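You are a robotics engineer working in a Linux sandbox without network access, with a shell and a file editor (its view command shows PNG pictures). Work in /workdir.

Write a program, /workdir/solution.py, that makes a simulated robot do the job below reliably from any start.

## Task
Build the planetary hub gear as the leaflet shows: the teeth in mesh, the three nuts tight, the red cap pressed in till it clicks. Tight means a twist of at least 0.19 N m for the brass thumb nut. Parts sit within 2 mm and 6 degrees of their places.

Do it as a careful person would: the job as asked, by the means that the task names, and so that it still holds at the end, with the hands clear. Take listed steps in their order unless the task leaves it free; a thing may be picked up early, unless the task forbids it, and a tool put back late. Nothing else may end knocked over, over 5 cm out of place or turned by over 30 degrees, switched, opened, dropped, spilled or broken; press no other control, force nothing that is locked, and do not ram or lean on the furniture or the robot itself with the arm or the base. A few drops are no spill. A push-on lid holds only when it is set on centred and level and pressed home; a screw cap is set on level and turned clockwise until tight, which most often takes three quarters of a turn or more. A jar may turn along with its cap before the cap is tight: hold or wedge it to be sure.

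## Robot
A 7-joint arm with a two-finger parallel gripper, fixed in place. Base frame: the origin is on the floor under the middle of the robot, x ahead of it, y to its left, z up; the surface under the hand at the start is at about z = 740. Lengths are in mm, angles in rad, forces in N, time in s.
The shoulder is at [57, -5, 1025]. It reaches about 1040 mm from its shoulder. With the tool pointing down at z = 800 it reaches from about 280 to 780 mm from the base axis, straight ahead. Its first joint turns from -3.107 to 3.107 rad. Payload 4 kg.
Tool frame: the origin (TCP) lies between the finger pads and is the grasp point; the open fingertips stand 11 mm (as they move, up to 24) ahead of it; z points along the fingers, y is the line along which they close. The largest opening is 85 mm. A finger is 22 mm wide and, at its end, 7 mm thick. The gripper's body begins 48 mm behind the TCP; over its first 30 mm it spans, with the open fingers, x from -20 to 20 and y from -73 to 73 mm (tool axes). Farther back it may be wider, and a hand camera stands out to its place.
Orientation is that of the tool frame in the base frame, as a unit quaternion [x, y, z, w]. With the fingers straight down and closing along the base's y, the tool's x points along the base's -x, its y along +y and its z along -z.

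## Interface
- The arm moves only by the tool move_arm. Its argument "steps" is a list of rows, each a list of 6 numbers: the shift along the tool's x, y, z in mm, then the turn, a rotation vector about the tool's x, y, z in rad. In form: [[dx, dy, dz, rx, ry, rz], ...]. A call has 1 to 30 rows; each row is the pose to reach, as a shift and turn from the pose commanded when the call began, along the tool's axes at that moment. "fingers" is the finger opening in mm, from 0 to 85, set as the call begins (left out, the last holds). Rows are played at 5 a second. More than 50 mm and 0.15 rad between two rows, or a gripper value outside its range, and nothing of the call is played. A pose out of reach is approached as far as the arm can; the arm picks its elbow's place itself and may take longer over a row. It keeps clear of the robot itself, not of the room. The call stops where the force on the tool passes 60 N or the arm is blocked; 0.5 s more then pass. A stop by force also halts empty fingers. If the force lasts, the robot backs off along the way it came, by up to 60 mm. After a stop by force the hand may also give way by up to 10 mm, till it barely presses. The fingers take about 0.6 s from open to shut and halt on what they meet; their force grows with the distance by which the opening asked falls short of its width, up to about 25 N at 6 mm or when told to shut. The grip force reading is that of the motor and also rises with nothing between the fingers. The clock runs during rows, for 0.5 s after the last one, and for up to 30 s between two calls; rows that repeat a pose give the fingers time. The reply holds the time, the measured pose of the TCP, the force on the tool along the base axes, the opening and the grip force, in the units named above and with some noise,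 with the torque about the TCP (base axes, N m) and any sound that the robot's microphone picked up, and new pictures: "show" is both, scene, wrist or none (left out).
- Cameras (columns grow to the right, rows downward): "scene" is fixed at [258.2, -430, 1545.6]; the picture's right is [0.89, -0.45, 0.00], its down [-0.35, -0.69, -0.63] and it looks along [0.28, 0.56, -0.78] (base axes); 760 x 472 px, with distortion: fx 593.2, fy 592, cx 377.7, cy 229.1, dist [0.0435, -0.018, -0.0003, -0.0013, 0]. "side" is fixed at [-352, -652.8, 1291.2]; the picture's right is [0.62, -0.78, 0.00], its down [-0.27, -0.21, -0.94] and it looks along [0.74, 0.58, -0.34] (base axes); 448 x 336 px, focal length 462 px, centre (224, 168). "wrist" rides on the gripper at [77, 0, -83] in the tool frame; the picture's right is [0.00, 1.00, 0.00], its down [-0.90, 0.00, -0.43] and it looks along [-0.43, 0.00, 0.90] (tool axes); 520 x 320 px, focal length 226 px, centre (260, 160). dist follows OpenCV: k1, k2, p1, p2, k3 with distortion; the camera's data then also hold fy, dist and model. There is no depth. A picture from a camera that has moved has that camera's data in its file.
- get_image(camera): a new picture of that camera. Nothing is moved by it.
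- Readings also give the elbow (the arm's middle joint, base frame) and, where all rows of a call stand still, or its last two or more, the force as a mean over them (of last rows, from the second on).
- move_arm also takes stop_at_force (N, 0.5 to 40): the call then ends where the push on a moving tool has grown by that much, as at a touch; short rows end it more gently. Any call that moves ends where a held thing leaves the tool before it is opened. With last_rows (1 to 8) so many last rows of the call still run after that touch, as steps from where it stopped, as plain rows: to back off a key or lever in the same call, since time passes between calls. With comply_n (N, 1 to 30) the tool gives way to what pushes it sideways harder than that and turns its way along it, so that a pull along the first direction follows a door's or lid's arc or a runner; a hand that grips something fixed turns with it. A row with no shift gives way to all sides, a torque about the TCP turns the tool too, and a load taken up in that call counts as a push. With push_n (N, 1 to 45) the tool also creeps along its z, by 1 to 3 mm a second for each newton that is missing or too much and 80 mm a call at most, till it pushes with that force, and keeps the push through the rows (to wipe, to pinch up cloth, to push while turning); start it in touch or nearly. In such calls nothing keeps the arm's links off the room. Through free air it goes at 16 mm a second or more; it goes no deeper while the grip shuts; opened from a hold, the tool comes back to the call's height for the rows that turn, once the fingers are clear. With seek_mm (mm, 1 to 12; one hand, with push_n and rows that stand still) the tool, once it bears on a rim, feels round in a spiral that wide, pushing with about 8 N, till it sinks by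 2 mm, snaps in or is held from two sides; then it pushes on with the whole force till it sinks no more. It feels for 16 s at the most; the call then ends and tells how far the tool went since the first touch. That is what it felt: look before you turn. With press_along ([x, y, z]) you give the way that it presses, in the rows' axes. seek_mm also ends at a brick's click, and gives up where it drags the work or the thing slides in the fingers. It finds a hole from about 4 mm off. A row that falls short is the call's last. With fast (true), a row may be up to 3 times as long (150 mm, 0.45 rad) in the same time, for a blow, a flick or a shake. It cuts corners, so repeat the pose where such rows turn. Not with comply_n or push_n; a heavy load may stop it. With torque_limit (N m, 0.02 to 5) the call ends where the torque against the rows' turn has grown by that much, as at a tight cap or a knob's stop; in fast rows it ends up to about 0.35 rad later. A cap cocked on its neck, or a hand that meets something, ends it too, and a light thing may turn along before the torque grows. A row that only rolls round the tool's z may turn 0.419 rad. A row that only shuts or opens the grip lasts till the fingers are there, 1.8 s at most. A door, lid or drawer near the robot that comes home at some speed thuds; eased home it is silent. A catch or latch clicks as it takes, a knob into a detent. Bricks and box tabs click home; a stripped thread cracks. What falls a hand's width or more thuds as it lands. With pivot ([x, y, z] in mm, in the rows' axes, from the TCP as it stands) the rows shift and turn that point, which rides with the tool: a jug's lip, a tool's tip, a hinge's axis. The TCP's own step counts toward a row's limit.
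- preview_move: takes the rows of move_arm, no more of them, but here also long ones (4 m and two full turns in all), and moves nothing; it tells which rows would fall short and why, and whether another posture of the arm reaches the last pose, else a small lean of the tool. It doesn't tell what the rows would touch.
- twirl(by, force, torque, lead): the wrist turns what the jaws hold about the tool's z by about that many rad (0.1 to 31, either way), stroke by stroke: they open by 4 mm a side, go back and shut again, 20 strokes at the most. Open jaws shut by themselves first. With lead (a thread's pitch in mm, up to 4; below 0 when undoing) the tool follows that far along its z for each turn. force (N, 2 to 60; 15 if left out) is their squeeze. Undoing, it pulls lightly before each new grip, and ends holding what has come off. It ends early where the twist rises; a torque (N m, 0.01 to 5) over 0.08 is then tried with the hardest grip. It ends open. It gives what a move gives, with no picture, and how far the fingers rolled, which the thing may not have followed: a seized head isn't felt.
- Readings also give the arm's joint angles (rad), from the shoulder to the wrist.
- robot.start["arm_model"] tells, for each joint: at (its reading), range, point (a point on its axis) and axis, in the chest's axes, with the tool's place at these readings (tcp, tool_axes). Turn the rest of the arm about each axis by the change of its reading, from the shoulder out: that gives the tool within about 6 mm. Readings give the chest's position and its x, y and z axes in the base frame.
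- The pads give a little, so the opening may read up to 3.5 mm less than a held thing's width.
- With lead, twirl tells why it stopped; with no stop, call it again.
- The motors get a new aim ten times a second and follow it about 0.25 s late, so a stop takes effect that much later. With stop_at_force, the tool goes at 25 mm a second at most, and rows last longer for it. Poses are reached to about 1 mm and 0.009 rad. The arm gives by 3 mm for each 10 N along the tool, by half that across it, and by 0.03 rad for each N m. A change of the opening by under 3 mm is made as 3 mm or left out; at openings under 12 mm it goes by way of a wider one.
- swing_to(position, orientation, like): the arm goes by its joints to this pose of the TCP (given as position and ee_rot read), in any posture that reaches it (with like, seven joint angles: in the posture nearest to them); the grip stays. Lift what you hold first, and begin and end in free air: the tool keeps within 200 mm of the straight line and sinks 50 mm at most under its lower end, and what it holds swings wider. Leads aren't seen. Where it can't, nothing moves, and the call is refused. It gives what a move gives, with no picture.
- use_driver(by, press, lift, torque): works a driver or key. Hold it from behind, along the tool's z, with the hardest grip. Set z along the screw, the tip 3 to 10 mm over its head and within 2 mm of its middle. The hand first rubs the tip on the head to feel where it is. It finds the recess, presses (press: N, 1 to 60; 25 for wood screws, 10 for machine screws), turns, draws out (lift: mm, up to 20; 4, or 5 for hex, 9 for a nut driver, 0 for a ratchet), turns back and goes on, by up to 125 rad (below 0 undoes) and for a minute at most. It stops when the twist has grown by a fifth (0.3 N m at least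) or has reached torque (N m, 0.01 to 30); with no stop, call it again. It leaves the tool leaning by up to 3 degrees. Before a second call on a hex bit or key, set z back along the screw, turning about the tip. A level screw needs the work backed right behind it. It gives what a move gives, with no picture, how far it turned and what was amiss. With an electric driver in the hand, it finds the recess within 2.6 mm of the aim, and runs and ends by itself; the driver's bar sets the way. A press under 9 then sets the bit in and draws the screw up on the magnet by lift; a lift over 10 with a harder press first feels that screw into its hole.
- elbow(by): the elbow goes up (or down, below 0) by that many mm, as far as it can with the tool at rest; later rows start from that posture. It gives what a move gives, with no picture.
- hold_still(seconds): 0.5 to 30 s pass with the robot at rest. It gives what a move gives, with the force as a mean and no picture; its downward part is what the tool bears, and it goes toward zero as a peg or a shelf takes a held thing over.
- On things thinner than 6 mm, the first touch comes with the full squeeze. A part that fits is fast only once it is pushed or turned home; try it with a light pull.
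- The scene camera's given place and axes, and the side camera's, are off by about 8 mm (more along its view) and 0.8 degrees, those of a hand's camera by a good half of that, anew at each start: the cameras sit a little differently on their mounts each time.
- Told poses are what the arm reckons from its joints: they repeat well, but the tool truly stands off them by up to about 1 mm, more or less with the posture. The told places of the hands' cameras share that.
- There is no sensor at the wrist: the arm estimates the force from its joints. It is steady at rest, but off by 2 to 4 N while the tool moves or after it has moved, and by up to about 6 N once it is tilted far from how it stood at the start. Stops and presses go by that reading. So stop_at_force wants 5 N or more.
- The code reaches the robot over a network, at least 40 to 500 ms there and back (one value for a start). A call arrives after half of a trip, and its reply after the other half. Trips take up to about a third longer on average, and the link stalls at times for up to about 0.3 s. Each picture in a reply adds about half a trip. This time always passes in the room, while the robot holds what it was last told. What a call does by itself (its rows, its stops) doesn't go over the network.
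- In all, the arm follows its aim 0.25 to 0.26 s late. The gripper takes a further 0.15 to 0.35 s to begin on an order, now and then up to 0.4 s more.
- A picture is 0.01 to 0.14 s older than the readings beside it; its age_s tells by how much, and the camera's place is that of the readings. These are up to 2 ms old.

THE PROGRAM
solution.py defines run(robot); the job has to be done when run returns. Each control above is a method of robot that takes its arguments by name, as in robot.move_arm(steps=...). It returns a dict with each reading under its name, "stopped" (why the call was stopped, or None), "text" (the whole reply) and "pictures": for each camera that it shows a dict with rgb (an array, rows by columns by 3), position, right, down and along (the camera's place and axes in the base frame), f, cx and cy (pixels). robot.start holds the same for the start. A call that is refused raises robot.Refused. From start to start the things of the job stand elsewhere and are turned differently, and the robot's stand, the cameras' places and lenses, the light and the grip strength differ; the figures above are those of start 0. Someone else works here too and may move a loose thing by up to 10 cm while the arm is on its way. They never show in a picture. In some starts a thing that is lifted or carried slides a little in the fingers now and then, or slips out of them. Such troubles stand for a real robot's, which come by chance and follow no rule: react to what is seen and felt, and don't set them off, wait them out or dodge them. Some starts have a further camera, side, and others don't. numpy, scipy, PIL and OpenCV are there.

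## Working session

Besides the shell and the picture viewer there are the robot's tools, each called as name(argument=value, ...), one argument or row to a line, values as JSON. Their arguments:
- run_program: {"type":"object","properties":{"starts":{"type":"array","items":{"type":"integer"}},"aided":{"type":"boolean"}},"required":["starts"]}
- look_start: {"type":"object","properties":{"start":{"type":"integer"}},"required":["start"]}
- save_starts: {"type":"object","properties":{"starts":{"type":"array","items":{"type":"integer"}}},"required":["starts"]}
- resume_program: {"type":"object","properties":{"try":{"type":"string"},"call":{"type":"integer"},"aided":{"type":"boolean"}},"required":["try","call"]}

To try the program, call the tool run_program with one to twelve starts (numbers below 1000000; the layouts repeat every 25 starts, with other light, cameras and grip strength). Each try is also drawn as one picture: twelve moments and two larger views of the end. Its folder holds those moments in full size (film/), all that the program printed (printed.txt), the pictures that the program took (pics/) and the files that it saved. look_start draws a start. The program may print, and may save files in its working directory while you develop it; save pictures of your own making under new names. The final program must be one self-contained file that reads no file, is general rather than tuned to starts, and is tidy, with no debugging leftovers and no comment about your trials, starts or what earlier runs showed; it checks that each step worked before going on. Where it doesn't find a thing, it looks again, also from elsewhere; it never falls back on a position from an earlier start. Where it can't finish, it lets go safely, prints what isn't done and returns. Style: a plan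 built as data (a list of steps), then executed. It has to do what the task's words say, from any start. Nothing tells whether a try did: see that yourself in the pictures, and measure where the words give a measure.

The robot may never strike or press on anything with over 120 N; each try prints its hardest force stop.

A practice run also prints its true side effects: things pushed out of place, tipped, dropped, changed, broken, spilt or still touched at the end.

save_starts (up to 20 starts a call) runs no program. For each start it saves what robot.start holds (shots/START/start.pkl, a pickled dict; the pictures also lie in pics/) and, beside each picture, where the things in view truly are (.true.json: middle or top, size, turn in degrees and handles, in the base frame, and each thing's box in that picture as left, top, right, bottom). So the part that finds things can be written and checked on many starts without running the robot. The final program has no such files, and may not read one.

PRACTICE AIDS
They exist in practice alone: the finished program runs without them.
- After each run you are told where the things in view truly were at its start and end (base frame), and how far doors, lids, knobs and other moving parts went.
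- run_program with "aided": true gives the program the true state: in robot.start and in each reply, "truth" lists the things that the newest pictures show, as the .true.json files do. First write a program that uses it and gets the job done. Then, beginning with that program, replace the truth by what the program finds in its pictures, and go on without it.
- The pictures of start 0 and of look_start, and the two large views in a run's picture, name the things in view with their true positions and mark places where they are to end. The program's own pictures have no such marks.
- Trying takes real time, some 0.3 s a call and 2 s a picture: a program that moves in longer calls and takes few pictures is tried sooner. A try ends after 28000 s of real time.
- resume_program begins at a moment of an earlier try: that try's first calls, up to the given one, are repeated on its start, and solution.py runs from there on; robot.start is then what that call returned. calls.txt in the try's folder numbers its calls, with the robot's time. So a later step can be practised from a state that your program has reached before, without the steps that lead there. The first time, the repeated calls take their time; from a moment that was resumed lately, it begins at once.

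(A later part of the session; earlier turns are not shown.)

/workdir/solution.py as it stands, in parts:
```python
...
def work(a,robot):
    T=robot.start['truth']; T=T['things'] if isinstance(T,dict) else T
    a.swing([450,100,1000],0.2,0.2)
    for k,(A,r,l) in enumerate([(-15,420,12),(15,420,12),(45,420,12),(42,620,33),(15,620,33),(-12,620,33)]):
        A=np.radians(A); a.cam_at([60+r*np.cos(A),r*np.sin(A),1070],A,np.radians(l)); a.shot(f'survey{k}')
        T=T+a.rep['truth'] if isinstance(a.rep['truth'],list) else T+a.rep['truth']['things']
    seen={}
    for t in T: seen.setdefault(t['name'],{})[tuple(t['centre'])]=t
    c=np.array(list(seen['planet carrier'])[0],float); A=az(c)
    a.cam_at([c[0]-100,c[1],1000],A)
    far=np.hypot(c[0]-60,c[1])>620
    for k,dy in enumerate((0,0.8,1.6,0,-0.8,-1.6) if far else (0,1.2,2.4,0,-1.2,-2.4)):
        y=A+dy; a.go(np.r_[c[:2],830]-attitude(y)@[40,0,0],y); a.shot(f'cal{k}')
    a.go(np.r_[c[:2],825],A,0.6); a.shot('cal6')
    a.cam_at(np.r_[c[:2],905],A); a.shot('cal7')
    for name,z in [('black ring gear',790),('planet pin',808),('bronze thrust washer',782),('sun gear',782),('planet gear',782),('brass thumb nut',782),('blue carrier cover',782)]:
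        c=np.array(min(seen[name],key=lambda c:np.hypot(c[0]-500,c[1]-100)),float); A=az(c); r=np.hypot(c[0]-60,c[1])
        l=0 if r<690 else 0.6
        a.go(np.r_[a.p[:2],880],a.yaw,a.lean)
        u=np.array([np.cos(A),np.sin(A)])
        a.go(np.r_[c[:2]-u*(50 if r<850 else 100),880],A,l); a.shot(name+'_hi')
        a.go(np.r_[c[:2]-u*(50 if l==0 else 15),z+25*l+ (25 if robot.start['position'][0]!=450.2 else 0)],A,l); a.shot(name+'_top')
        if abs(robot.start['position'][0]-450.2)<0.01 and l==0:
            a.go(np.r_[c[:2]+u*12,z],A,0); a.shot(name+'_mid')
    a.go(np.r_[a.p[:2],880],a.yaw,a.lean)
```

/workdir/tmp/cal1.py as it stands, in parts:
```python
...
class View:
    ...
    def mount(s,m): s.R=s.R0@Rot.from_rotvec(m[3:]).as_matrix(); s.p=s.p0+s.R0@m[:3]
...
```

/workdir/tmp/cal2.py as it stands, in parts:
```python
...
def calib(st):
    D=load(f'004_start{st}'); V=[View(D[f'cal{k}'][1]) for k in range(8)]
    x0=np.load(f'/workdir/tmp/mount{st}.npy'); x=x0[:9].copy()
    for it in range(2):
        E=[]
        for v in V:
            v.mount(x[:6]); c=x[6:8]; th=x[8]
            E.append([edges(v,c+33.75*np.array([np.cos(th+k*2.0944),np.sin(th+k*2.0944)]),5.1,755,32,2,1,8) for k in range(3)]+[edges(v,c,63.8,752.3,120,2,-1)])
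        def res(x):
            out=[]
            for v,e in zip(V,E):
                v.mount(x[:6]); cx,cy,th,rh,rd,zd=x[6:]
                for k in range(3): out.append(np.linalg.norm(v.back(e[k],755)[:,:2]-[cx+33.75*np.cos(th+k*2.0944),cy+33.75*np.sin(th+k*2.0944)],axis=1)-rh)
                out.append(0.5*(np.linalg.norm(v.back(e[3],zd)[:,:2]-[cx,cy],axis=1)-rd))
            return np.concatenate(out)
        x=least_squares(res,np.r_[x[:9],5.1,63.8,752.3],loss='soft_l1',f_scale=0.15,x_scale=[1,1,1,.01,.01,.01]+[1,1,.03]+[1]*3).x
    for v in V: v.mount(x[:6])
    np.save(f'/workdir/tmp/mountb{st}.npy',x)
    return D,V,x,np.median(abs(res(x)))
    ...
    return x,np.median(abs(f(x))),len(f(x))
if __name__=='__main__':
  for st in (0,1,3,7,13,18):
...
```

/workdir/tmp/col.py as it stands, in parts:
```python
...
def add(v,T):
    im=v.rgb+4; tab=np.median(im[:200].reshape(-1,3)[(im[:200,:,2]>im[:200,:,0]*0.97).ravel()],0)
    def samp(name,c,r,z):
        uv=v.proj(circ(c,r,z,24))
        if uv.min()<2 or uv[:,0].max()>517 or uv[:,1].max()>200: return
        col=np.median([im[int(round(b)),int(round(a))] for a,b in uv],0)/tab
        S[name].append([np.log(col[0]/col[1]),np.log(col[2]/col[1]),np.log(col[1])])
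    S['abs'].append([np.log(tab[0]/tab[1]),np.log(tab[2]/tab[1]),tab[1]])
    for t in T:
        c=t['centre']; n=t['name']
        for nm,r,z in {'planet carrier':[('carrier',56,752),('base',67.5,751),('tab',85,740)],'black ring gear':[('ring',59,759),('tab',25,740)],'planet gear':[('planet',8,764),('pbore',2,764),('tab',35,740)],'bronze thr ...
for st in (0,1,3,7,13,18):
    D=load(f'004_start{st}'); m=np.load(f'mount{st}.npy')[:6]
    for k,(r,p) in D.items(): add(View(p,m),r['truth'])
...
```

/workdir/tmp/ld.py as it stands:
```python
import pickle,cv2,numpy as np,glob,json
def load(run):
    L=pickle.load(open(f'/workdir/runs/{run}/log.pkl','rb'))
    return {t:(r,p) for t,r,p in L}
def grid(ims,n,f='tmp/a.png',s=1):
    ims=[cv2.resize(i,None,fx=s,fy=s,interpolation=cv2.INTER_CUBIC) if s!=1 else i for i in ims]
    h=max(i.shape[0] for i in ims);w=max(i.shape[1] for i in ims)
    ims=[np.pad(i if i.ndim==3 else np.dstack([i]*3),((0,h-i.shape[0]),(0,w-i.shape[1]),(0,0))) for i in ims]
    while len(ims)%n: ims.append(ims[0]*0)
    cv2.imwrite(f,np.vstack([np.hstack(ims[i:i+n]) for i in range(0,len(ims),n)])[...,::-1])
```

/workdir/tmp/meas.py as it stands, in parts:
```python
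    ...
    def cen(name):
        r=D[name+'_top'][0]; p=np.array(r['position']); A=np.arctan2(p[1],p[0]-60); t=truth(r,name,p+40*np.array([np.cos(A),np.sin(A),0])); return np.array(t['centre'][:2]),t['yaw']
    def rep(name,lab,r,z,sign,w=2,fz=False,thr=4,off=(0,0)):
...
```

View /workdir/tmp/a.png

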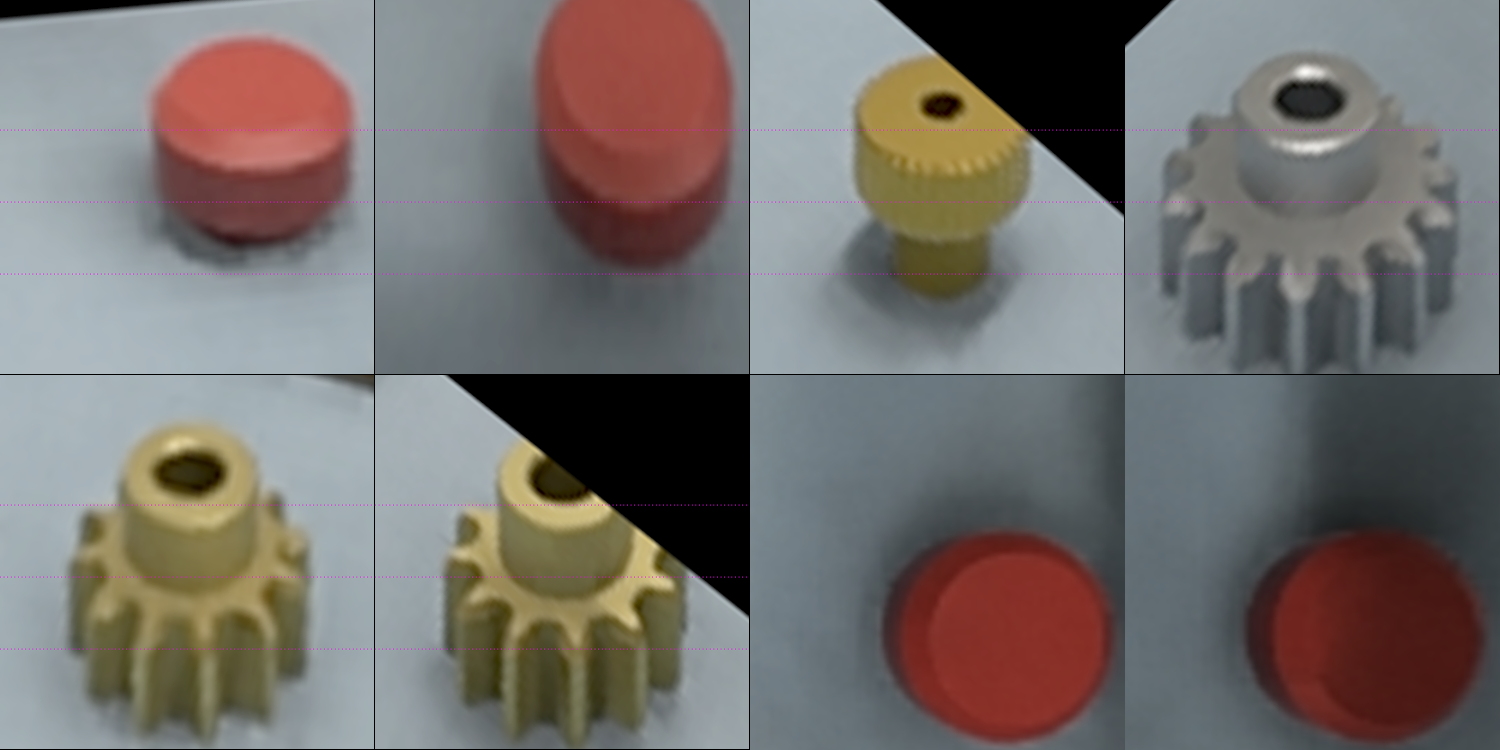

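```bash
cd /workdir; cat > src/a_head.py <<'E'
"""Builds the planetary hub gear with the wrist camera as the only eye.

Lengths are in mm and angles in rad. Heights of parts are counted from the bench top.
"""
from dataclasses import dataclass

import cv2
import numpy as np
from scipy.ndimage import gaussian_filter1d, map_coordinates, maximum_filter
from scipy.optimize import least_squares
from scipy.spatial.transform import Rotation

THIRD = 2 * np.pi / 3

# The carrier.
DECK_Z, DECK_R = 12.2, 63.9
FLOOR_Z = 15.0
HOLE_CIRCLE, HOLE_R = 33.75, 5.05
STUD_CIRCLE, STUD_Z, STUD_R = 37.0, 56.0, 2.05
POST_Z, POST_R = 39.0, 3.65


class Trouble(Exception):
    """A step did not work."""


def wrap(angle, period=2 * np.pi):
    return (angle + period / 2) % period - period / 2


def polar(radius, angle):
    return radius * np.array([np.cos(angle), np.sin(angle)])


def norm(vector, axis=-1):
    return np.linalg.norm(vector, axis=axis)


def circle(centre, radius, z, count=48):
    angles = np.arange(count) * 2 * np.pi / count
    return np.c_[np.asarray(centre)[:2] + polar(radius, angles).T, np.full(count, z)]


E
cat > src/b_see.py <<'E'
# ---------------------------------------------------------------- seeing

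class View:
    """A wrist picture with its camera. `mount` corrects the told place and axes of the camera."""

    def __init__(self, picture, mount):
        self.focal = picture["f"]
        self.centre = np.array([picture["cx"], picture["cy"]]) - 0.5
        rgb = picture["rgb"]
        if picture.get("dist") is not None:
            lens = np.array([[self.focal, 0, self.centre[0]], [0, self.focal, self.centre[1]], [0, 0, 1]])
            rgb = cv2.undistort(rgb, lens, np.array(picture["dist"], float))
        self.rgb = rgb.astype(np.float32)
        self.grey = self.rgb.mean(2)
        self.open = np.ones(rgb.shape[:2], np.uint8)
        axes = np.array([picture["right"], picture["down"], picture["along"]]).T
        self.told_axes = Rotation.from_matrix(axes).as_matrix()
        self.told_place = np.array(picture["position"], float)
        self.remount(mount)

    def remount(self, mount):
        self.place = self.told_place + self.told_axes @ mount[:3]
        self.axes = self.told_axes @ Rotation.from_rotvec(mount[3:6]).as_matrix()

    def project(self, points):
        local = (points - self.place) @ self.axes
        return local[..., :2] / np.maximum(local[..., 2:], 1.0) * self.focal + self.centre

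    def on_plane(self, pixels, z):
        flat = (pixels - self.centre) / self.focal
        rays = np.concatenate([flat, np.ones_like(flat[..., :1])], -1) @ self.axes.T
        return self.place[:2] + rays[..., :2] * (z - self.place[2]) / np.minimum(rays[..., 2:], -0.05)

    def hide(self, points):
        """Marks the picture of a convex body as not to be used."""
        hull = cv2.convexHull(np.clip(self.project(points), -2000, 2000).astype(np.int32))
        cv2.fillConvexPoly(self.open, hull, 0)

    def read(self, layer, pixels):
        return map_coordinates(layer, [pixels[..., 1], pixels[..., 0]], order=1, output=float)

    def shows(self, pixels):
        return self.read(self.open, pixels) > 0.99

    def from_above(self, layers, z, xs, ys):
        """Resamples picture layers on a level grid; rows follow x and columns y."""
        grid = np.stack(np.meshgrid(xs, ys, [z], indexing="ij"), -1)[:, :, 0]
        pixels = self.project(grid).astype(np.float32)
        return [cv2.remap(np.float32(layer), pixels, None, cv2.INTER_LINEAR) for layer in layers]

    def layer(self, name):
        """A picture layer in which things of the named colour are bright."""
        red, green, blue = np.moveaxis(self.rgb + 12, 2, 0)
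        if name == "grey":
            return 100 * np.log(self.grey + 12)
        return 100 * np.log({"warm": red / blue, "red": red / green, "blue": blue / red}[name])


@dataclass
class Rim:
    """A level circular edge of a part; `sign` is +1 where the inside is brighter in `layer`."""
    radius: float
    z: float
    layer: str
    sign: int
    offset: tuple = (0.0, 0.0)      # distance and angle from the part's axis

    def centre(self, pose):
        return pose[:2] + polar(self.offset[0], self.offset[1] + pose[2])

    def count(self):
        return int(np.clip(5 * self.radius, 20, 120))


def edge_slopes(view, rim, centres, floor, offsets):
    """The brightness step across a rim, for each centre, point of the rim and radial offset."""
    spokes = circle((0, 0), 1.0, 0.0, rim.count())
    base = np.c_[centres, np.full(len(centres), floor + rim.z)]
    pixels = view.project(base[:, None, None] + spokes[None, :, None] * (rim.radius + offsets)[:, None])
    levels = view.read(view.layer(rim.layer), pixels)
    return pixels, -rim.sign * levels, view.shows(pixels).all(-1)


def coarse_fit(view, rims, pose, floor, reach):
    """Tries shifts of the pose on a grid and returns the one at which the rims stand out most."""
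    steps = np.arange(-reach, reach + 0.01, max(0.5, reach / 12))
    shifts = np.stack(np.meshgrid(steps, steps), -1).reshape(-1, 2)
    span = max(0.7, reach / 14)
    score = np.zeros(len(shifts))
    for rim in rims:
        _, levels, seen = edge_slopes(view, rim, rim.centre(pose) + shifts, floor, np.array([-span, span]))
        score += (np.clip(levels[..., 1] - levels[..., 0], -25, 25) * seen).mean(1) * np.sqrt(rim.count())
    return pose + np.r_[shifts[score.argmax()], 0]


def edge_pixels(view, rim, pose, floor, width=1.3):
    """The picture points of a rim near where the pose puts it, and how many were looked for."""
    centre = rim.centre(pose)
    grain = norm(np.r_[centre, floor + rim.z] - view.place) / view.focal / 4
    offsets = np.arange(-round(width / grain) - 5, round(width / grain) + 6) * grain
    pixels, levels, seen = (a[0] for a in edge_slopes(view, rim, centre[None], floor, offsets))
    slope = gaussian_filter1d(levels, 2, axis=1, order=1) * 4
    peak, row = slope[:, 4:-4].argmax(1) + 4, np.arange(len(slope))
    before, top, after = slope[row, peak - 1], slope[row, peak], slope[row, peak + 1]
    part = 0.5 * (before - after) / np.minimum(before - 2 * top + after, -1e-6)
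    found = pixels[row, peak] + part[:, None] * (pixels[row, peak + 1] - pixels[row, peak])
    return found[seen & (top > 3) & (top >= before) & (top >= after)], int(seen.sum())


def rim_misses(view, rim, pixels, pose, floor):
    return norm(view.on_plane(pixels, floor + rim.z) - rim.centre(pose)) - rim.radius


def fit_rims(view, rims, pose, floor, reach=3.0, turn_doubt=1e-4):
    """Fits x, y and turn of a part to its rims. Returns the pose and the share of rim that agrees."""
    guess = np.r_[pose, 0.0][:3]
    pose = coarse_fit(view, rims, guess, floor, reach)
    for width in (1.6, 1.0):
        edges = [edge_pixels(view, rim, pose, floor, width) for rim in rims]

        def misses(x):
            return [rim_misses(view, rim, pixels, x[:3], floor) - swell
                    for rim, (pixels, _), swell in zip(rims, edges, x[3:])]

        def costs(x):
            return np.concatenate(misses(x) + [x[3:] * 2, (x[:2] - pose[:2]) * 0.02, [(x[2] - guess[2]) / turn_doubt * 0.1]])

        best = least_squares(costs, np.r_[pose, np.zeros(len(rims))], loss="soft_l1", f_scale=0.12,
                             x_scale=np.r_[1, 1, 0.02, np.ones(len(rims))]).x
        pose = best[:3]
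    agreeing = sum((abs(m) < 0.45).sum() for m in misses(best))
    wanted = max(sum(seen for _, seen in edges), 0.3 * sum(rim.count() for rim in rims))
    return pose, agreeing / wanted


def tooth_phase(view, centre, z, radii, teeth):
    """The angle of a bright tooth, and how clearly the pattern of that many teeth shows (0 to 1)."""
    count = teeth * 12
    angles = np.arange(count) * 2 * np.pi / count
    pixels = view.project(np.array([circle(centre, r, z, count) for r in np.linspace(*radii, 4)]))
    seen = view.shows(pixels).all(0)
    levels = view.read(view.layer("grey"), pixels).mean(0)
    trend = gaussian_filter1d(levels * seen, 8, mode="wrap") / (gaussian_filter1d(seen * 1.0, 8, mode="wrap") + 1e-6)
    ripple = (levels - trend) * seen
    wave = (ripple * np.exp(1j * teeth * angles)).sum()
    return np.angle(wave) / teeth, abs(wave) / (np.sqrt((ripple ** 2).sum() * seen.sum() / 2) + 1e-6)


def bench_colour(views):
    """The commonest hue in some views of the bench, as log red/green and log blue/green."""
    logs = np.log(np.concatenate([cv2.blur(v.rgb, (5, 5))[v.open > 0][::7] for v in views]) + 4)
    hues = logs[:, [0, 2]] - logs[:, [1]]
    hue = np.median(hues, 0)
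    for radius in (0.15, 0.08, 0.05):
        hue = np.median(hues[norm(hues - hue) < radius], 0)
    return hue


def colour_layers(view, bench_hue):
    """For each named colour a layer from 0 to 1, and the log brightness beside the bench's."""
    logs = np.log(cv2.GaussianBlur(view.rgb, (0, 0), 0.6) + 4)
    red, blue = np.moveaxis(logs[..., [0, 2]] - logs[..., [1]] - bench_hue, 2, 0)
    plain = (np.hypot(red, blue) < 0.07) & (view.open > 0)
    light = logs[..., 1] - np.median(logs[..., 1][plain] if plain.sum() > 500 else logs[..., 1])

    def over(value, low, high):
        return np.clip((value - low) / (high - low), 0, 1)

    warmth, white = red - blue, over(view.rgb.min(2), 225, 245)
    layers = {
        "bench": over(np.hypot(red, blue), 0.12, 0.07) * over(light, -0.85, -0.6) * (1 - white),
        "red": over(red, 0.5, 0.65) * over(blue, -0.5, -0.35),
        "blue": over(warmth, -0.2, -0.35),
        "yellow": over(blue, -0.17, -0.27),
        "cream": over(warmth, 0.2, 0.27) * over(warmth, 0.55, 0.45) * over(light, -0.7, -0.5),
        "steel": np.maximum(over(warmth, 0.07, 0.13) * over(blue, -0.25, -0.17) * over(light, -0.9, -0.6), white),
        "black": over(light, -0.45, -0.7) * over(np.hypot(red, blue), 0.4, 0.3),
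        "light": light,
        "shine": light - blue,
    }
    return {name: np.float32(layer) for name, layer in layers.items()}


def leaflet_mask(view, layers, floor):
    """The part of the picture that the leaflet covers: a cream patch far larger than the pin block."""
    mask = np.zeros_like(view.open)
    cream = cv2.morphologyEx(np.uint8(layers["cream"] > 0.5) & view.open, cv2.MORPH_OPEN, np.ones((3, 3)))
    cream = cv2.morphologyEx(cream, cv2.MORPH_CLOSE, np.ones((5, 5)))
    for outline in cv2.findContours(cream, cv2.RETR_EXTERNAL, cv2.CHAIN_APPROX_SIMPLE)[0]:
        hull = cv2.convexHull(outline)
        if cv2.contourArea(outline) > 400:
            shadow = np.float32(view.on_plane(hull[:, 0].astype(float), floor))
            if min(cv2.minAreaRect(shadow)[1]) > 95 and cv2.contourArea(outline) > 0.6 * cv2.contourArea(hull):
                cv2.fillConvexPoly(mask, hull, 1)
    return mask


# What each part looks like from above: the height of its face, and tests that must all hold.
# A test (layer, radii, share) wants that mean of the layer in the annulus;
# (layer, radii, other radii, step) wants the first annulus to be higher than the other by that step.
LOOKS = {
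    "carrier": (12, [("steel", (0, 60), 0.6), ("steel", (50, 61), 0.6), ("light", (54, 61), (65, 68), 0.2)]),
    "ring": (19, [("black", (55, 60), 0.8), ("bench", (0, 30), 0.6), ("light", (66, 72), (55, 60), 0.3)]),
    "cover": (5, [("blue", (22, 44), 0.7), ("blue", (40, 45), (51, 56), 0.5)]),
    "cap": (20, [("red", (0, 10), 0.8), ("red", (0, 10), (17, 21), 0.6), ("bench", (22, 30), 0.3)]),
    "nut": (22, [("yellow", (5, 10), 0.85), ("light", (4, 6.5), (0, 1.8), 0.45), ("light", (3.6, 5), (0, 1.8), 0.4),
                 ("bench", (17, 25), 0.3)]),
    "sun": (24, [("yellow", (6.5, 9), 0.8), ("light", (6, 8.5), (0, 4), 0.6), ("light", (6, 8.5), (3, 4.5), 0.55),
                 ("bench", (22, 30), 0.3)]),
    "planet": (24, [("steel", (6.5, 9.5), 0.65), ("light", (6, 9), (0, 4), 0.6), ("steel", (10, 15), 0.4),
                    ("bench", (26, 34), 0.35)]),
    "washer": (17, [("yellow", (7, 11), 0.85), ("shine", (7, 11), (0, 4), 0.2), ("shine", (7, 11.5), (14, 17), 0.3),
                    ("yellow", (0, 4), 0.5), ("yellow", (15, 21), 0.6)]),
}


def spot_parts(view, bench_hue, floor, kinds, centre, reach):
    """Finds upright parts of the given kinds within a square; returns (score, kind, xy), best first."""
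    layers = colour_layers(view, bench_hue)
    usable = view.open & (1 - leaflet_mask(view, layers, floor))
    found = []
    for kind in kinds:
        z, tests = LOOKS[kind]
        extent = max(radii[1] for test in tests for radii in test[1:-1])
        cell = 2.0 if extent > 50 else 1.0
        xs, ys = (c + np.arange(-reach - extent, reach + extent, cell) for c in centre)
        seen = view.from_above([usable], floor + z, xs, ys)[0]
        away = np.hypot(*np.meshgrid(*[np.arange(-(extent // cell), extent // cell + 1) * cell] * 2))
        score = np.full(seen.shape, 3.0)
        for name, *zones, wanted in tests:
            plan = view.from_above([layers[name]], floor + z, xs, ys)[0] * seen
            means = []
            for inner, outer in zones:
                zone = np.float32((away >= inner) & (away <= outer))
                cover = cv2.filter2D(seen, -1, zone / zone.sum(), borderType=cv2.BORDER_CONSTANT)
                score[cover < 0.6] = 0
                means.append(cv2.filter2D(plan, -1, zone / zone.sum(), borderType=cv2.BORDER_CONSTANT) / (cover + 1e-6))
            value = (means[0] - sum(means[1:])) / wanted
            score = np.minimum(score, value if len(zones) == 2 else np.where(value >= 1, 3, 0))
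        for i, j in zip(*np.nonzero((score >= 1) & (score == maximum_filter(score, 15)))):
            if all(k != kind or norm(xy - (xs[i], ys[j])) > extent / 2 for _, k, xy in found):
                found.append((float(score[i, j]), kind, np.array([xs[i], ys[j]])))
    return sorted(found, key=lambda item: -item[0])


E
cat > tmp/t1.py <<'E'
import sys,time;sys.path.insert(0,'/workdir/tmp')
from ld import *
exec(open('/workdir/src/a_head.py').read()+open('/workdir/src/b_see.py').read())
NAME={'planet carrier':'carrier','black ring gear':'ring','planet gear':'planet','bronze thrust washer':'washer','sun gear':'sun','blue carrier cover':'cover','brass thumb nut':'nut','planet pin':'pin'}
def mkview(r,p,m):
    v=View(p,m); R=Rotation.from_quat(r['ee_rot']).as_matrix(); P=np.array(r['position']); g=r['finger_gap']/2; tip=np.interp(2*g,[20,40,60,85],[24,22.5,18.8,10.8])
    for s in (1,-1):
        for xs,ys,zs in (((-14,14),(g-3,g+12),(tip+3,tip-40)),((-22,22),(10,g+35),(tip-32,-60))):
            v.hide(np.array([[x,s*y,z] for x in xs for y in ys for z in zs])@R.T+P)
    return v
if __name__=='__main__':
  for st in (0,1,3,7,13,18):
    D=load(f'004_start{st}'); m=np.load(f'/workdir/tmp/mountb{st}.npy')[:6]
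    V=[mkview(*D[f'survey{k}'],m) for k in range(6)]; hue=bench_colour(V); T={}
    for k in range(6):
        for t in D[f'survey{k}'][0]['truth']: T[tuple(t['centre'][:2])]=(NAME[t['name']],[])
    extra=[]; ims=[]; t0=time.time()
    for v in V:
        c=v.on_plane(np.array([260,140.]),740)
        im=v.rgb.astype(np.uint8).copy(); L=colour_layers(v,hue); im[leaflet_mask(v,L,740)>0,1]//=2; im[v.open==0,0]=120
        for s,k,xy in spot_parts(v,hue,740,LOOKS,c,400):
            u=v.project(np.r_[xy,755]).astype(int); cv2.putText(im,f'{k[:4]}{s:.1f}',(int(u[0]),int(u[1])),0,0.45,(255,0,255),1)
            hit=[t for t in T if norm(xy-t)<10 and T[t][0]==k]
            if hit: T[hit[0]][1].append(round(s,1))
            else: extra.append((k,round(s,1),*xy.astype(int).tolist()))
        ims.append(im)
    print(st,hue.round(2),round(time.time()-t0,1),[v for v in T.values() if v[0]!='pin'],'\n   extra',extra); grid(ims,3,f'/workdir/tmp/s{st}.png')
E
python3 tmp/t1.py
```

```text
0 [-0.1   0.04] 14.9 [('carrier', [2.4, 3.0, 2.7]), ('ring', []), ('planet', [3.0]), ('planet', [2.2, 2.8]), ('planet', [2.1, 2.3]), ('washer', [1.7, 2.1]), ('washer', [1.9, 2.1]), ('washer', [1.8, 1.8, 1.5]), ('washer', [1.8, 1.5]), ('sun', [1.6, 1.9, 1.9]), ('cover', [2.0]), ('nut', [3.0]), ('nut', [])] 
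   extra [('nut', 1.9, 461, -44), ('nut', 1.0, 563, -15), ('nut', 2.3, 456, -48), ('nut', 2.0, 516, -81), ('nut', 1.9, 510, -125), ('nut', 1.9, 551, -86), ('nut', 1.8, 545, -130), ('nut', 1.7, 558, -42), ('nut', 1.3, 522, -37), ('nut', 1.2, 564, 2), ('nut', 1.1, 535, 6), ('sun', 1.0, 519, -124), ('nut', 3.0, 457, -51), ('nut', 1.5, 521, 12), ('nut', 1.2, 516, -31), ('sun', 1.0, 526, -30), ('sun', 1.0, 533, 14), ('ring', 3.0, 686, 251), ('nut', 3.0, 695, -118), ('cap', 1.6, 755, -95), ('nut', 2.8, 696, -116), ('cap', 1.7, 755, -102)]
1 [-0.07  0.03] 14.9 [('carrier', [3.0]), ('ring', [3.0]), ('planet', []), ('planet', [2.5, 2.1]), ('planet', [2.8, 1.8]), ('washer', [1.4, 2.1]), ('washer', [2.0, 2.1]), ('washer', [2.0, 2.1]), ('washer', [1.9, 2.1]), ('sun', [2.3, 2.4]), ('cover', [2.0]), ('nut', [3.0, 3.0, 3.0]), ('nut', [3.0, 3.0, 3.0])] 
   extra [('nut', 3.0, 422, -23), ('nut', 1.5, 538, 30), ('nut', 1.4, 541, 75), ('nut', 1.2, 503, 75), ('nut', 1.1, 503, 30), ('nut', 3.0, 423, -24), ('nut', 1.8, 503, -41), ('nut', 1.7, 538, -41), ('nut', 1.3, 538, 2), ('nut', 1.1, 503, 2), ('nut', 2.0, 536, 97), ('nut', 1.9, 534, 53), ('nut', 1.8, 496, 8), ('nut', 1.7, 496, 52), ('nut', 1.6, 496, 97), ('nut', 1.5, 533, 9), ('nut', 1.3, 496, -35), ('sun', 1.1, 498, -33), ('sun', 1.0, 498, 10), ('ring', 3.0, 713, 410), ('nut', 2.1, 690, 59), ('nut', 2.9, 689, 57), ('cap', 1.7, 685, -171)]
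3 [-0.02 -0.02] 15.0 [('carrier', [2.4, 2.9]), ('ring', [3.0]), ('planet', [2.2, 2.2]), ('planet', [1.9, 2.6]), ('planet', [2.1]), ('washer', [1.6, 1.6]), ('washer', [1.7, 1.6, 1.5]), ('washer', [1.9, 1.5, 1.0]), ('washer', [1.7, 1.6]), ('sun', [2.4, 1.8]), ('cover', [2.0]), ('nut', []), ('nut', [3.0, 3.0, 3.0])] 
   extra [('carrier', 1.8, 249, -425), ('cap', 1.7, 568, -115), ('carrier', 1.4, 305, -425), ('carrier', 1.4, 375, -425), ('carrier', 1.4, 417, -427), ('nut', 1.1, 502, 59), ('cap', 1.6, 566, -109), ('nut', 1.1, 485, -10), ('nut', 1.0, 450, -4), ('nut', 2.0, 488, 39), ('nut', 1.9, 497, 82), ('nut', 1.7, 480, -4), ('nut', 1.7, 451, 45), ('nut', 1.6, 443, 2), ('nut', 1.5, 458, 89), ('nut', 1.4, 504, 126), ('nut', 1.2, 465, 132), ('ring', 3.0, 649, 400), ('nut', 3.0, 686, -113), ('nut', 3.0, 755, 11), ('nut', 2.8, 755, 12), ('nut', 1.9, 684, -112), ('cap', 1.7, 572, -115), ('carrier', 1.4, 583, -426)]
7 [-0.16  0.07] 14.9 [('carrier', [2.5, 2.6]), ('ring', []), ('planet', []), ('planet', [1.7, 2.4]), ('planet', [2.2, 1.8]), ('washer', [2.0]), ('washer', [1.9]), ('washer', [1.8, 1.6]), ('washer', [1.4, 1.8]), ('sun', [2.0, 1.8]), ('cover', [2.0]), ('nut', [3.0, 3.0]), ('nut', [])] 
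   extra [('nut', 1.5, 529, 105), ('nut', 1.4, 529, 61), ('carrier', 1.4, 510, -330), ('nut', 1.2, 529, 150), ('nut', 1.2, 565, 106), ('nut', 1.2, 564, 150), ('nut', 1.0, 564, 61), ('nut', 1.0, 528, 194), ('nut', 3.0, 601, -100), ('nut', 1.9, 524, 212), ('nut', 1.5, 526, 84), ('nut', 1.4, 566, 129), ('nut', 1.4, 525, 128), ('nut', 1.4, 565, 85), ('nut', 1.3, 525, 172), ('nut', 1.2, 566, 173), ('ring', 3.0, 719, 512), ('cap', 1.5, 710, 149), ('ring', 3.0, 722, 501), ('nut', 3.0, 784, -1), ('cap', 1.7, 712, 141), ('nut', 3.0, 600, -100), ('nut', 2.2, 785, 0), ('cap', 1.6, 711, 134)]
13 [-0.04  0.06] 15.1 [('carrier', [3.0, 2.8, 2.9]), ('ring', []), ('planet', [2.3, 2.3, 2.7]), ('planet', []), ('planet', [2.0]), ('washer', [2.0, 1.0]), ('washer', [2.3, 1.7]), ('washer', [2.3, 2.3]), ('washer', [2.2, 2.3]), ('sun', [1.7]), ('cover', []), ('nut', [2.8, 2.6, 2.2]), ('nut', [3.0, 3.0, 3.0])] 
   extra [('ring', 3.0, 779, 439), ('ring', 3.0, 783, 432), ('nut', 1.9, 680, -74), ('cap', 1.6, 810, -31), ('nut', 1.5, 700, -34), ('nut', 1.3, 720, 5), ('nut', 2.7, 803, -187), ('nut', 2.0, 730, -272), ('cap', 1.7, 810, -38)]
18 [-0.09  0.03] 15.2 [('carrier', [2.3, 2.6]), ('ring', [3.0]), ('planet', [2.0]), ('planet', [2.1, 2.4, 3.0]), ('planet', [2.8, 1.7]), ('washer', [1.9, 1.3]), ('washer', [2.1, 1.1]), ('washer', [1.9, 1.6]), ('washer', [1.0, 1.9]), ('sun', [1.5, 1.9, 1.5]), ('cover', [2.0]), ('nut', [2.2, 2.3]), ('nut', [3.0, 3.0])] 
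   extra [('nut', 2.6, 379, 138), ('nut', 1.2, 508, 111), ('nut', 1.0, 510, 66), ('nut', 2.6, 379, 136), ('planet', 1.0, 528, -147), ('nut', 1.0, 539, 209), ('nut', 2.4, 382, 134), ('nut', 1.5, 503, 134), ('nut', 1.5, 506, 90), ('nut', 1.4, 543, 92), ('nut', 1.4, 542, 137), ('nut', 1.3, 381, 147), ('nut', 1.2, 539, 181), ('nut', 1.0, 500, 179), ('cap', 1.5, 731, 169), ('ring', 3.0, 652, 436), ('nut', 2.8, 673, 125), ('cap', 1.7, 734, 162), ('nut', 3.0, 673, 126), ('cap', 1.6, 735, 155)]
```

```bash
cd /workdir; python3 - <<'E'
s=open('src/b_see.py').read()
i=s.index('# What each part looks like from above')
s=s[:i]+'''# What each upright part looks like, as tests on circles (radius, height) round its axis.
# A test wants the mean of a layer on the first circle, less that on the second, to reach a value.
LOOKS = {
    "carrier": [("steel", (57, 12), None, 0.7), ("light", (59, 12), (67, 11), 0.2), ("steel", (20, 15), None, 0.5),
                ("bench", (80, 0), None, 0.35)],
    "ring": [("black", (59, 19), None, 0.85), ("light", (67, 19), (59, 19), 0.35), ("bench", (20, 0), None, 0.5)],
    "cover": [("blue", (43, 5), None, 0.75), ("blue", (43, 5), (52, 5), 0.6), ("blue", (26, 5), None, 0.6)],
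    "cap": [("red", (10, 20), None, 0.85), ("red", (11, 20), (17, 20), 0.55), ("bench", (24, 20), None, 0.35)],
    "nut": [("yellow", (8, 22), None, 0.85), ("light", (5, 22), (1, 22), 0.45), ("yellow", (10, 22), (15, 22), 0.5),
            ("bench", (20, 22), None, 0.35)],
    "sun": [("yellow", (7.5, 24), None, 0.8), ("light", (7.2, 24), (3.3, 24), 0.6), ("yellow", (12, 14), None, 0.8),
            ("bench", (26, 14), None, 0.4)],
    "planet": [("steel", (8, 24), None, 0.65), ("light", (7.5, 24), (3.3, 24), 0.6), ("steel", (13, 14), None, 0.6),
               ("bench", (30, 14), None, 0.4)],
    "washer": [("yellow", (9, 17), None, 0.85), ("shine", (9, 17), (2.5, 17), 0.2), ("shine", (10.5, 17), (15.5, 17), 0.3),
               ("yellow", (2.5, 17), None, 0.5), ("yellow", (18, 10), None, 0.7)],
    "pin": [("cream", (15, 17), None, 0.6), ("steel", (1.5, 47), None, 0.7), ("steel", (1.5, 33), None, 0.7),
            ("steel", (2.0, 18), None, 0.6), ("steel", (2.5, 18), (10, 17), 0.35)],
}


def spot_parts(view, bench_hue, floor, kinds):
    """Finds upright parts of the given kinds; returns (score, kind, xy), best first."""
    layers = colour_layers(view, bench_hue)
    usable = view.open & (1 - leaflet_mask(view, layers, floor))
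    found = []
    for kind in kinds:
        key, (radius, z), _, _ = LOOKS[kind][0]
        scale = view.focal / (view.place[2] - floor - z)
        stride = max(1, int(scale * (2.5 if radius > 40 else 1.2)))
        near = cv2.blur(layers[key] * usable, (int(2.4 * radius * scale),) * 2)[::stride, ::stride] > 0.08
        places = view.on_plane(np.argwhere(near)[:, ::-1] * float(stride), floor + z)
        score = np.zeros(len(places))
        for name, *rounds, wanted in LOOKS[kind]:
            value = np.zeros(len(places))
            for sign, (r, height) in zip((1, -1), filter(None, rounds)):
                pixels = view.project(circle((0, 0), r, floor + height, 20) + np.c_[places, 0 * score][:, None])
                seen = view.read(usable, pixels)
                value += sign * (view.read(layers[name], pixels) * seen).sum(1) / (seen.sum(1) + 1e-6)
                value[seen.mean(1) < 0.6] = -9
            score += value / wanted / len(LOOKS[kind])
            places, score = places[value >= wanted], score[value >= wanted]
        while len(places):
            same = norm(places - places[score.argmax()]) < max(18, radius)
            best = same & (score > 0.97 * score.max())
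            found.append((float(score.max()), kind, places[best].mean(0)))
            places, score = places[~same], score[~same]
    return sorted(found, key=lambda item: -item[0])


'''
open('src/b_see.py','w').write(s)
s=open('tmp/t1.py').read()
s=s.replace("LOOKS,c,400)","LOOKS)").replace(" if v[0]!='pin'","")
s=s.replace("append(round(s,1))","append((round(s,1),int(norm(xy-hit[0]))))").replace("[v for v in T.values()]","' '.join(v[0]+':'+','.join(f'{a}/{b}' for a,b in v[1]) for v in T.values())").replace("extra.append((k,round(s,1),*xy.astype(int).tolist()))","extra.append(f'{k}{s:.1f}@{xy[0]:.0f},{xy[1]:.0f}')").replace("extra',extra","extra',*extra")
open('tmp/t1.py','w').write(s)
E
python3 tmp/t1.py
```

```text
0 [-0.1   0.04] 1.7 carrier:2.2/0,2.4/0,2.3/1 ring:2.1/8 pin: planet:2.2/1 pin: planet:2.0/0,2.1/1 pin: planet:1.9/0,2.0/0 washer:1.7/0,1.9/0 washer:1.8/0,1.8/1 washer:1.7/0,1.7/1,1.6/1 washer:1.7/0,1.6/1 sun:1.7/0,1.8/0,1.7/1 cover:1.6/0 nut:2.2/0 nut: 
   extra nut1.6@460,-47 nut1.7@458,-48 nut1.5@460,-48 sun1.2@535,14 sun1.2@529,-31 nut2.2@696,-118 cap1.8@755,-95 nut2.2@696,-117 cap2.0@756,-102
1 [-0.07  0.03] 1.7 carrier:2.4/1 ring:2.1/4,2.0/6 pin:1.4/5 planet: pin: planet:2.1/1,2.0/0 pin: planet:2.1/0,1.9/0 washer:1.5/1,2.0/0 washer:1.8/0,2.0/0 washer:1.8/0,1.9/0 washer:1.8/0,1.8/0 sun:1.9/1,1.9/0 cover:1.6/1 nut:2.2/1,2.5/1,2.4/1 nut:2.1/1,2.4/0,2.3/0 
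   extra nut2.3@422,-23 nut2.2@422,-24 sun1.2@509,102 nut1.4@684,67 cap2.0@687,-171 nut1.9@689,58
3 [-0.02 -0.02] 2.2 carrier:2.2/1,2.4/1 ring:1.8/4,1.9/8 pin: planet:1.9/1,1.9/2 pin: planet:1.9/0,2.1/1 pin: planet:1.9/1 washer:1.4/0,1.8/0,1.6/1 washer:1.7/0,1.7/2,1.6/2 washer:1.7/1,1.6/1,1.4/2 washer:1.7/0,1.6/2 sun:1.9/0,1.8/1 cover:1.6/1 nut: nut:1.9/0,2.2/1,2.4/2 
   extra cap2.0@568,-115 carrier1.5@251,-427 carrier1.4@336,-428 carrier1.4@410,-428 cap1.9@567,-109 nut2.2@755,12 nut1.9@687,-113 nut2.1@756,12 cap2.0@573,-115 nut1.6@689,-112 carrier1.6@857,190 carrier1.3@595,-429
7 [-0.16  0.07] 2.3 carrier:2.3/0,2.3/0 ring:2.0/5 pin: planet: pin: planet:1.9/0,1.9/1 pin: planet:2.0/1,1.9/1,1.8/1 washer:1.8/0 washer:1.9/0 washer:1.7/0,1.6/1 washer:1.5/0,1.7/1 sun:1.8/2,1.8/0 cover:1.6/0 nut:2.2/1,2.4/0 nut: 
   extra nut2.3@602,-100 cap1.8@711,149 ring2.0@727,504 cap2.0@713,142 nut1.6@784,1 nut2.2@601,-101 cap1.8@712,135 nut1.7@784,2
13 [-0.04  0.06] 1.9 carrier:2.5/4,2.4/0,2.2/6 ring:2.0/6 pin:1.4/5 planet:1.9/0,2.0/0,2.0/1 pin: planet: pin: planet:1.9/0 washer:1.9/0,1.4/1 washer:2.0/0,1.7/1 washer:1.9/0,2.0/1 washer:2.0/0,2.0/1 sun:1.7/1 cover: nut:2.1/0,2.2/0,1.9/1 nut:2.1/1,2.2/0,2.3/0 
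   extra pin1.4@469,216 pin1.3@469,213 ring1.9@788,434 cap1.9@810,-31 nut2.1@803,-188 cap1.9@810,-39 nut1.5@729,-272
18 [-0.09  0.03] 2.2 carrier:2.2/0,2.3/0 ring:1.8/2,1.9/9 pin: planet:1.9/0,2.0/1 pin: planet:1.9/1,2.0/1,2.1/1 pin: planet:2.0/1,1.8/0 washer:1.8/0,1.5/1 washer:2.0/0,1.4/1 washer:1.8/0,1.6/1 washer:1.4/0,1.8/0 sun:1.7/0,1.8/0,1.7/0 cover:1.6/2 nut:2.0/0,1.8/1 nut:2.4/0,2.3/0 
   extra nut1.5@381,136 nut1.9@381,137 pin1.2@498,408 nut1.3@379,138 cap1.8@731,170 pin1.3@477,350 nut2.2@674,127 cap2.0@735,164 nut2.0@675,127 cap1.8@735,156
```

```bash
cd /workdir/tmp; python3 -c "
import cv2,numpy as np
cv2.imwrite('a.png',cv2.resize(np.vstack([cv2.imread('s13.png'),cv2.imread('s3.png')]),None,fx=0.85,fy=0.85,interpolation=cv2.INTER_AREA))"
cat > cap.py <<'E'
from t1 import *
L=pickle.load(open('../runs/002_start0/log.pkl','rb')); D={t:r['pictures']['wrist'] for t,r in L}
m=np.load('mountb0.npy')[:6]; V=[View(D[k],m) for k in ('cap0','cap1','cap2','wash0')]
C=[]
for v in V:
    l=v.layer('red'); u=v.project(np.array([754,-96,750.])).astype(int); M=np.zeros_like(l); M[u[1]-40:u[1]+40,u[0]-40:u[0]+40]=1
    big=cv2.resize((v.rgb[...,0]-v.rgb[...,1])/(v.grey+20)*M,None,fx=4,fy=4,interpolation=cv2.INTER_LINEAR); t=np.percentile(big[big>0.2],50)/2
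    c=max(cv2.findContours(np.uint8(big>t),0,1)[0],key=len)[:,0]; C.append((c+0.5)/4-0.5)
def f(x):
    o=[]
    for v,c in zip(V,C):
        P=np.vstack([circle(x,x[2],x[3]),circle(x,x[2],x[4]),circle(x,x[5],x[6]),circle(x,x[7],740)]); h=cv2.convexHull(np.float32(v.project(P)))
        o+=[cv2.pointPolygonTest(h,tuple(map(float,p)),True) for p in c[::3]]
    return np.array(o)
r=least_squares(f,[754,-96,14,745,756,11,759,9],diff_step=1e-4,loss='soft_l1',f_scale=.3); print(r.x.round(2),np.median(abs(r.fun)))
E
python3 cap.py
```

```text
[ 758.6  -101.77   14.52  747.83  754.11    9.41  760.45    7.4 ] 0.28250371466333146
```

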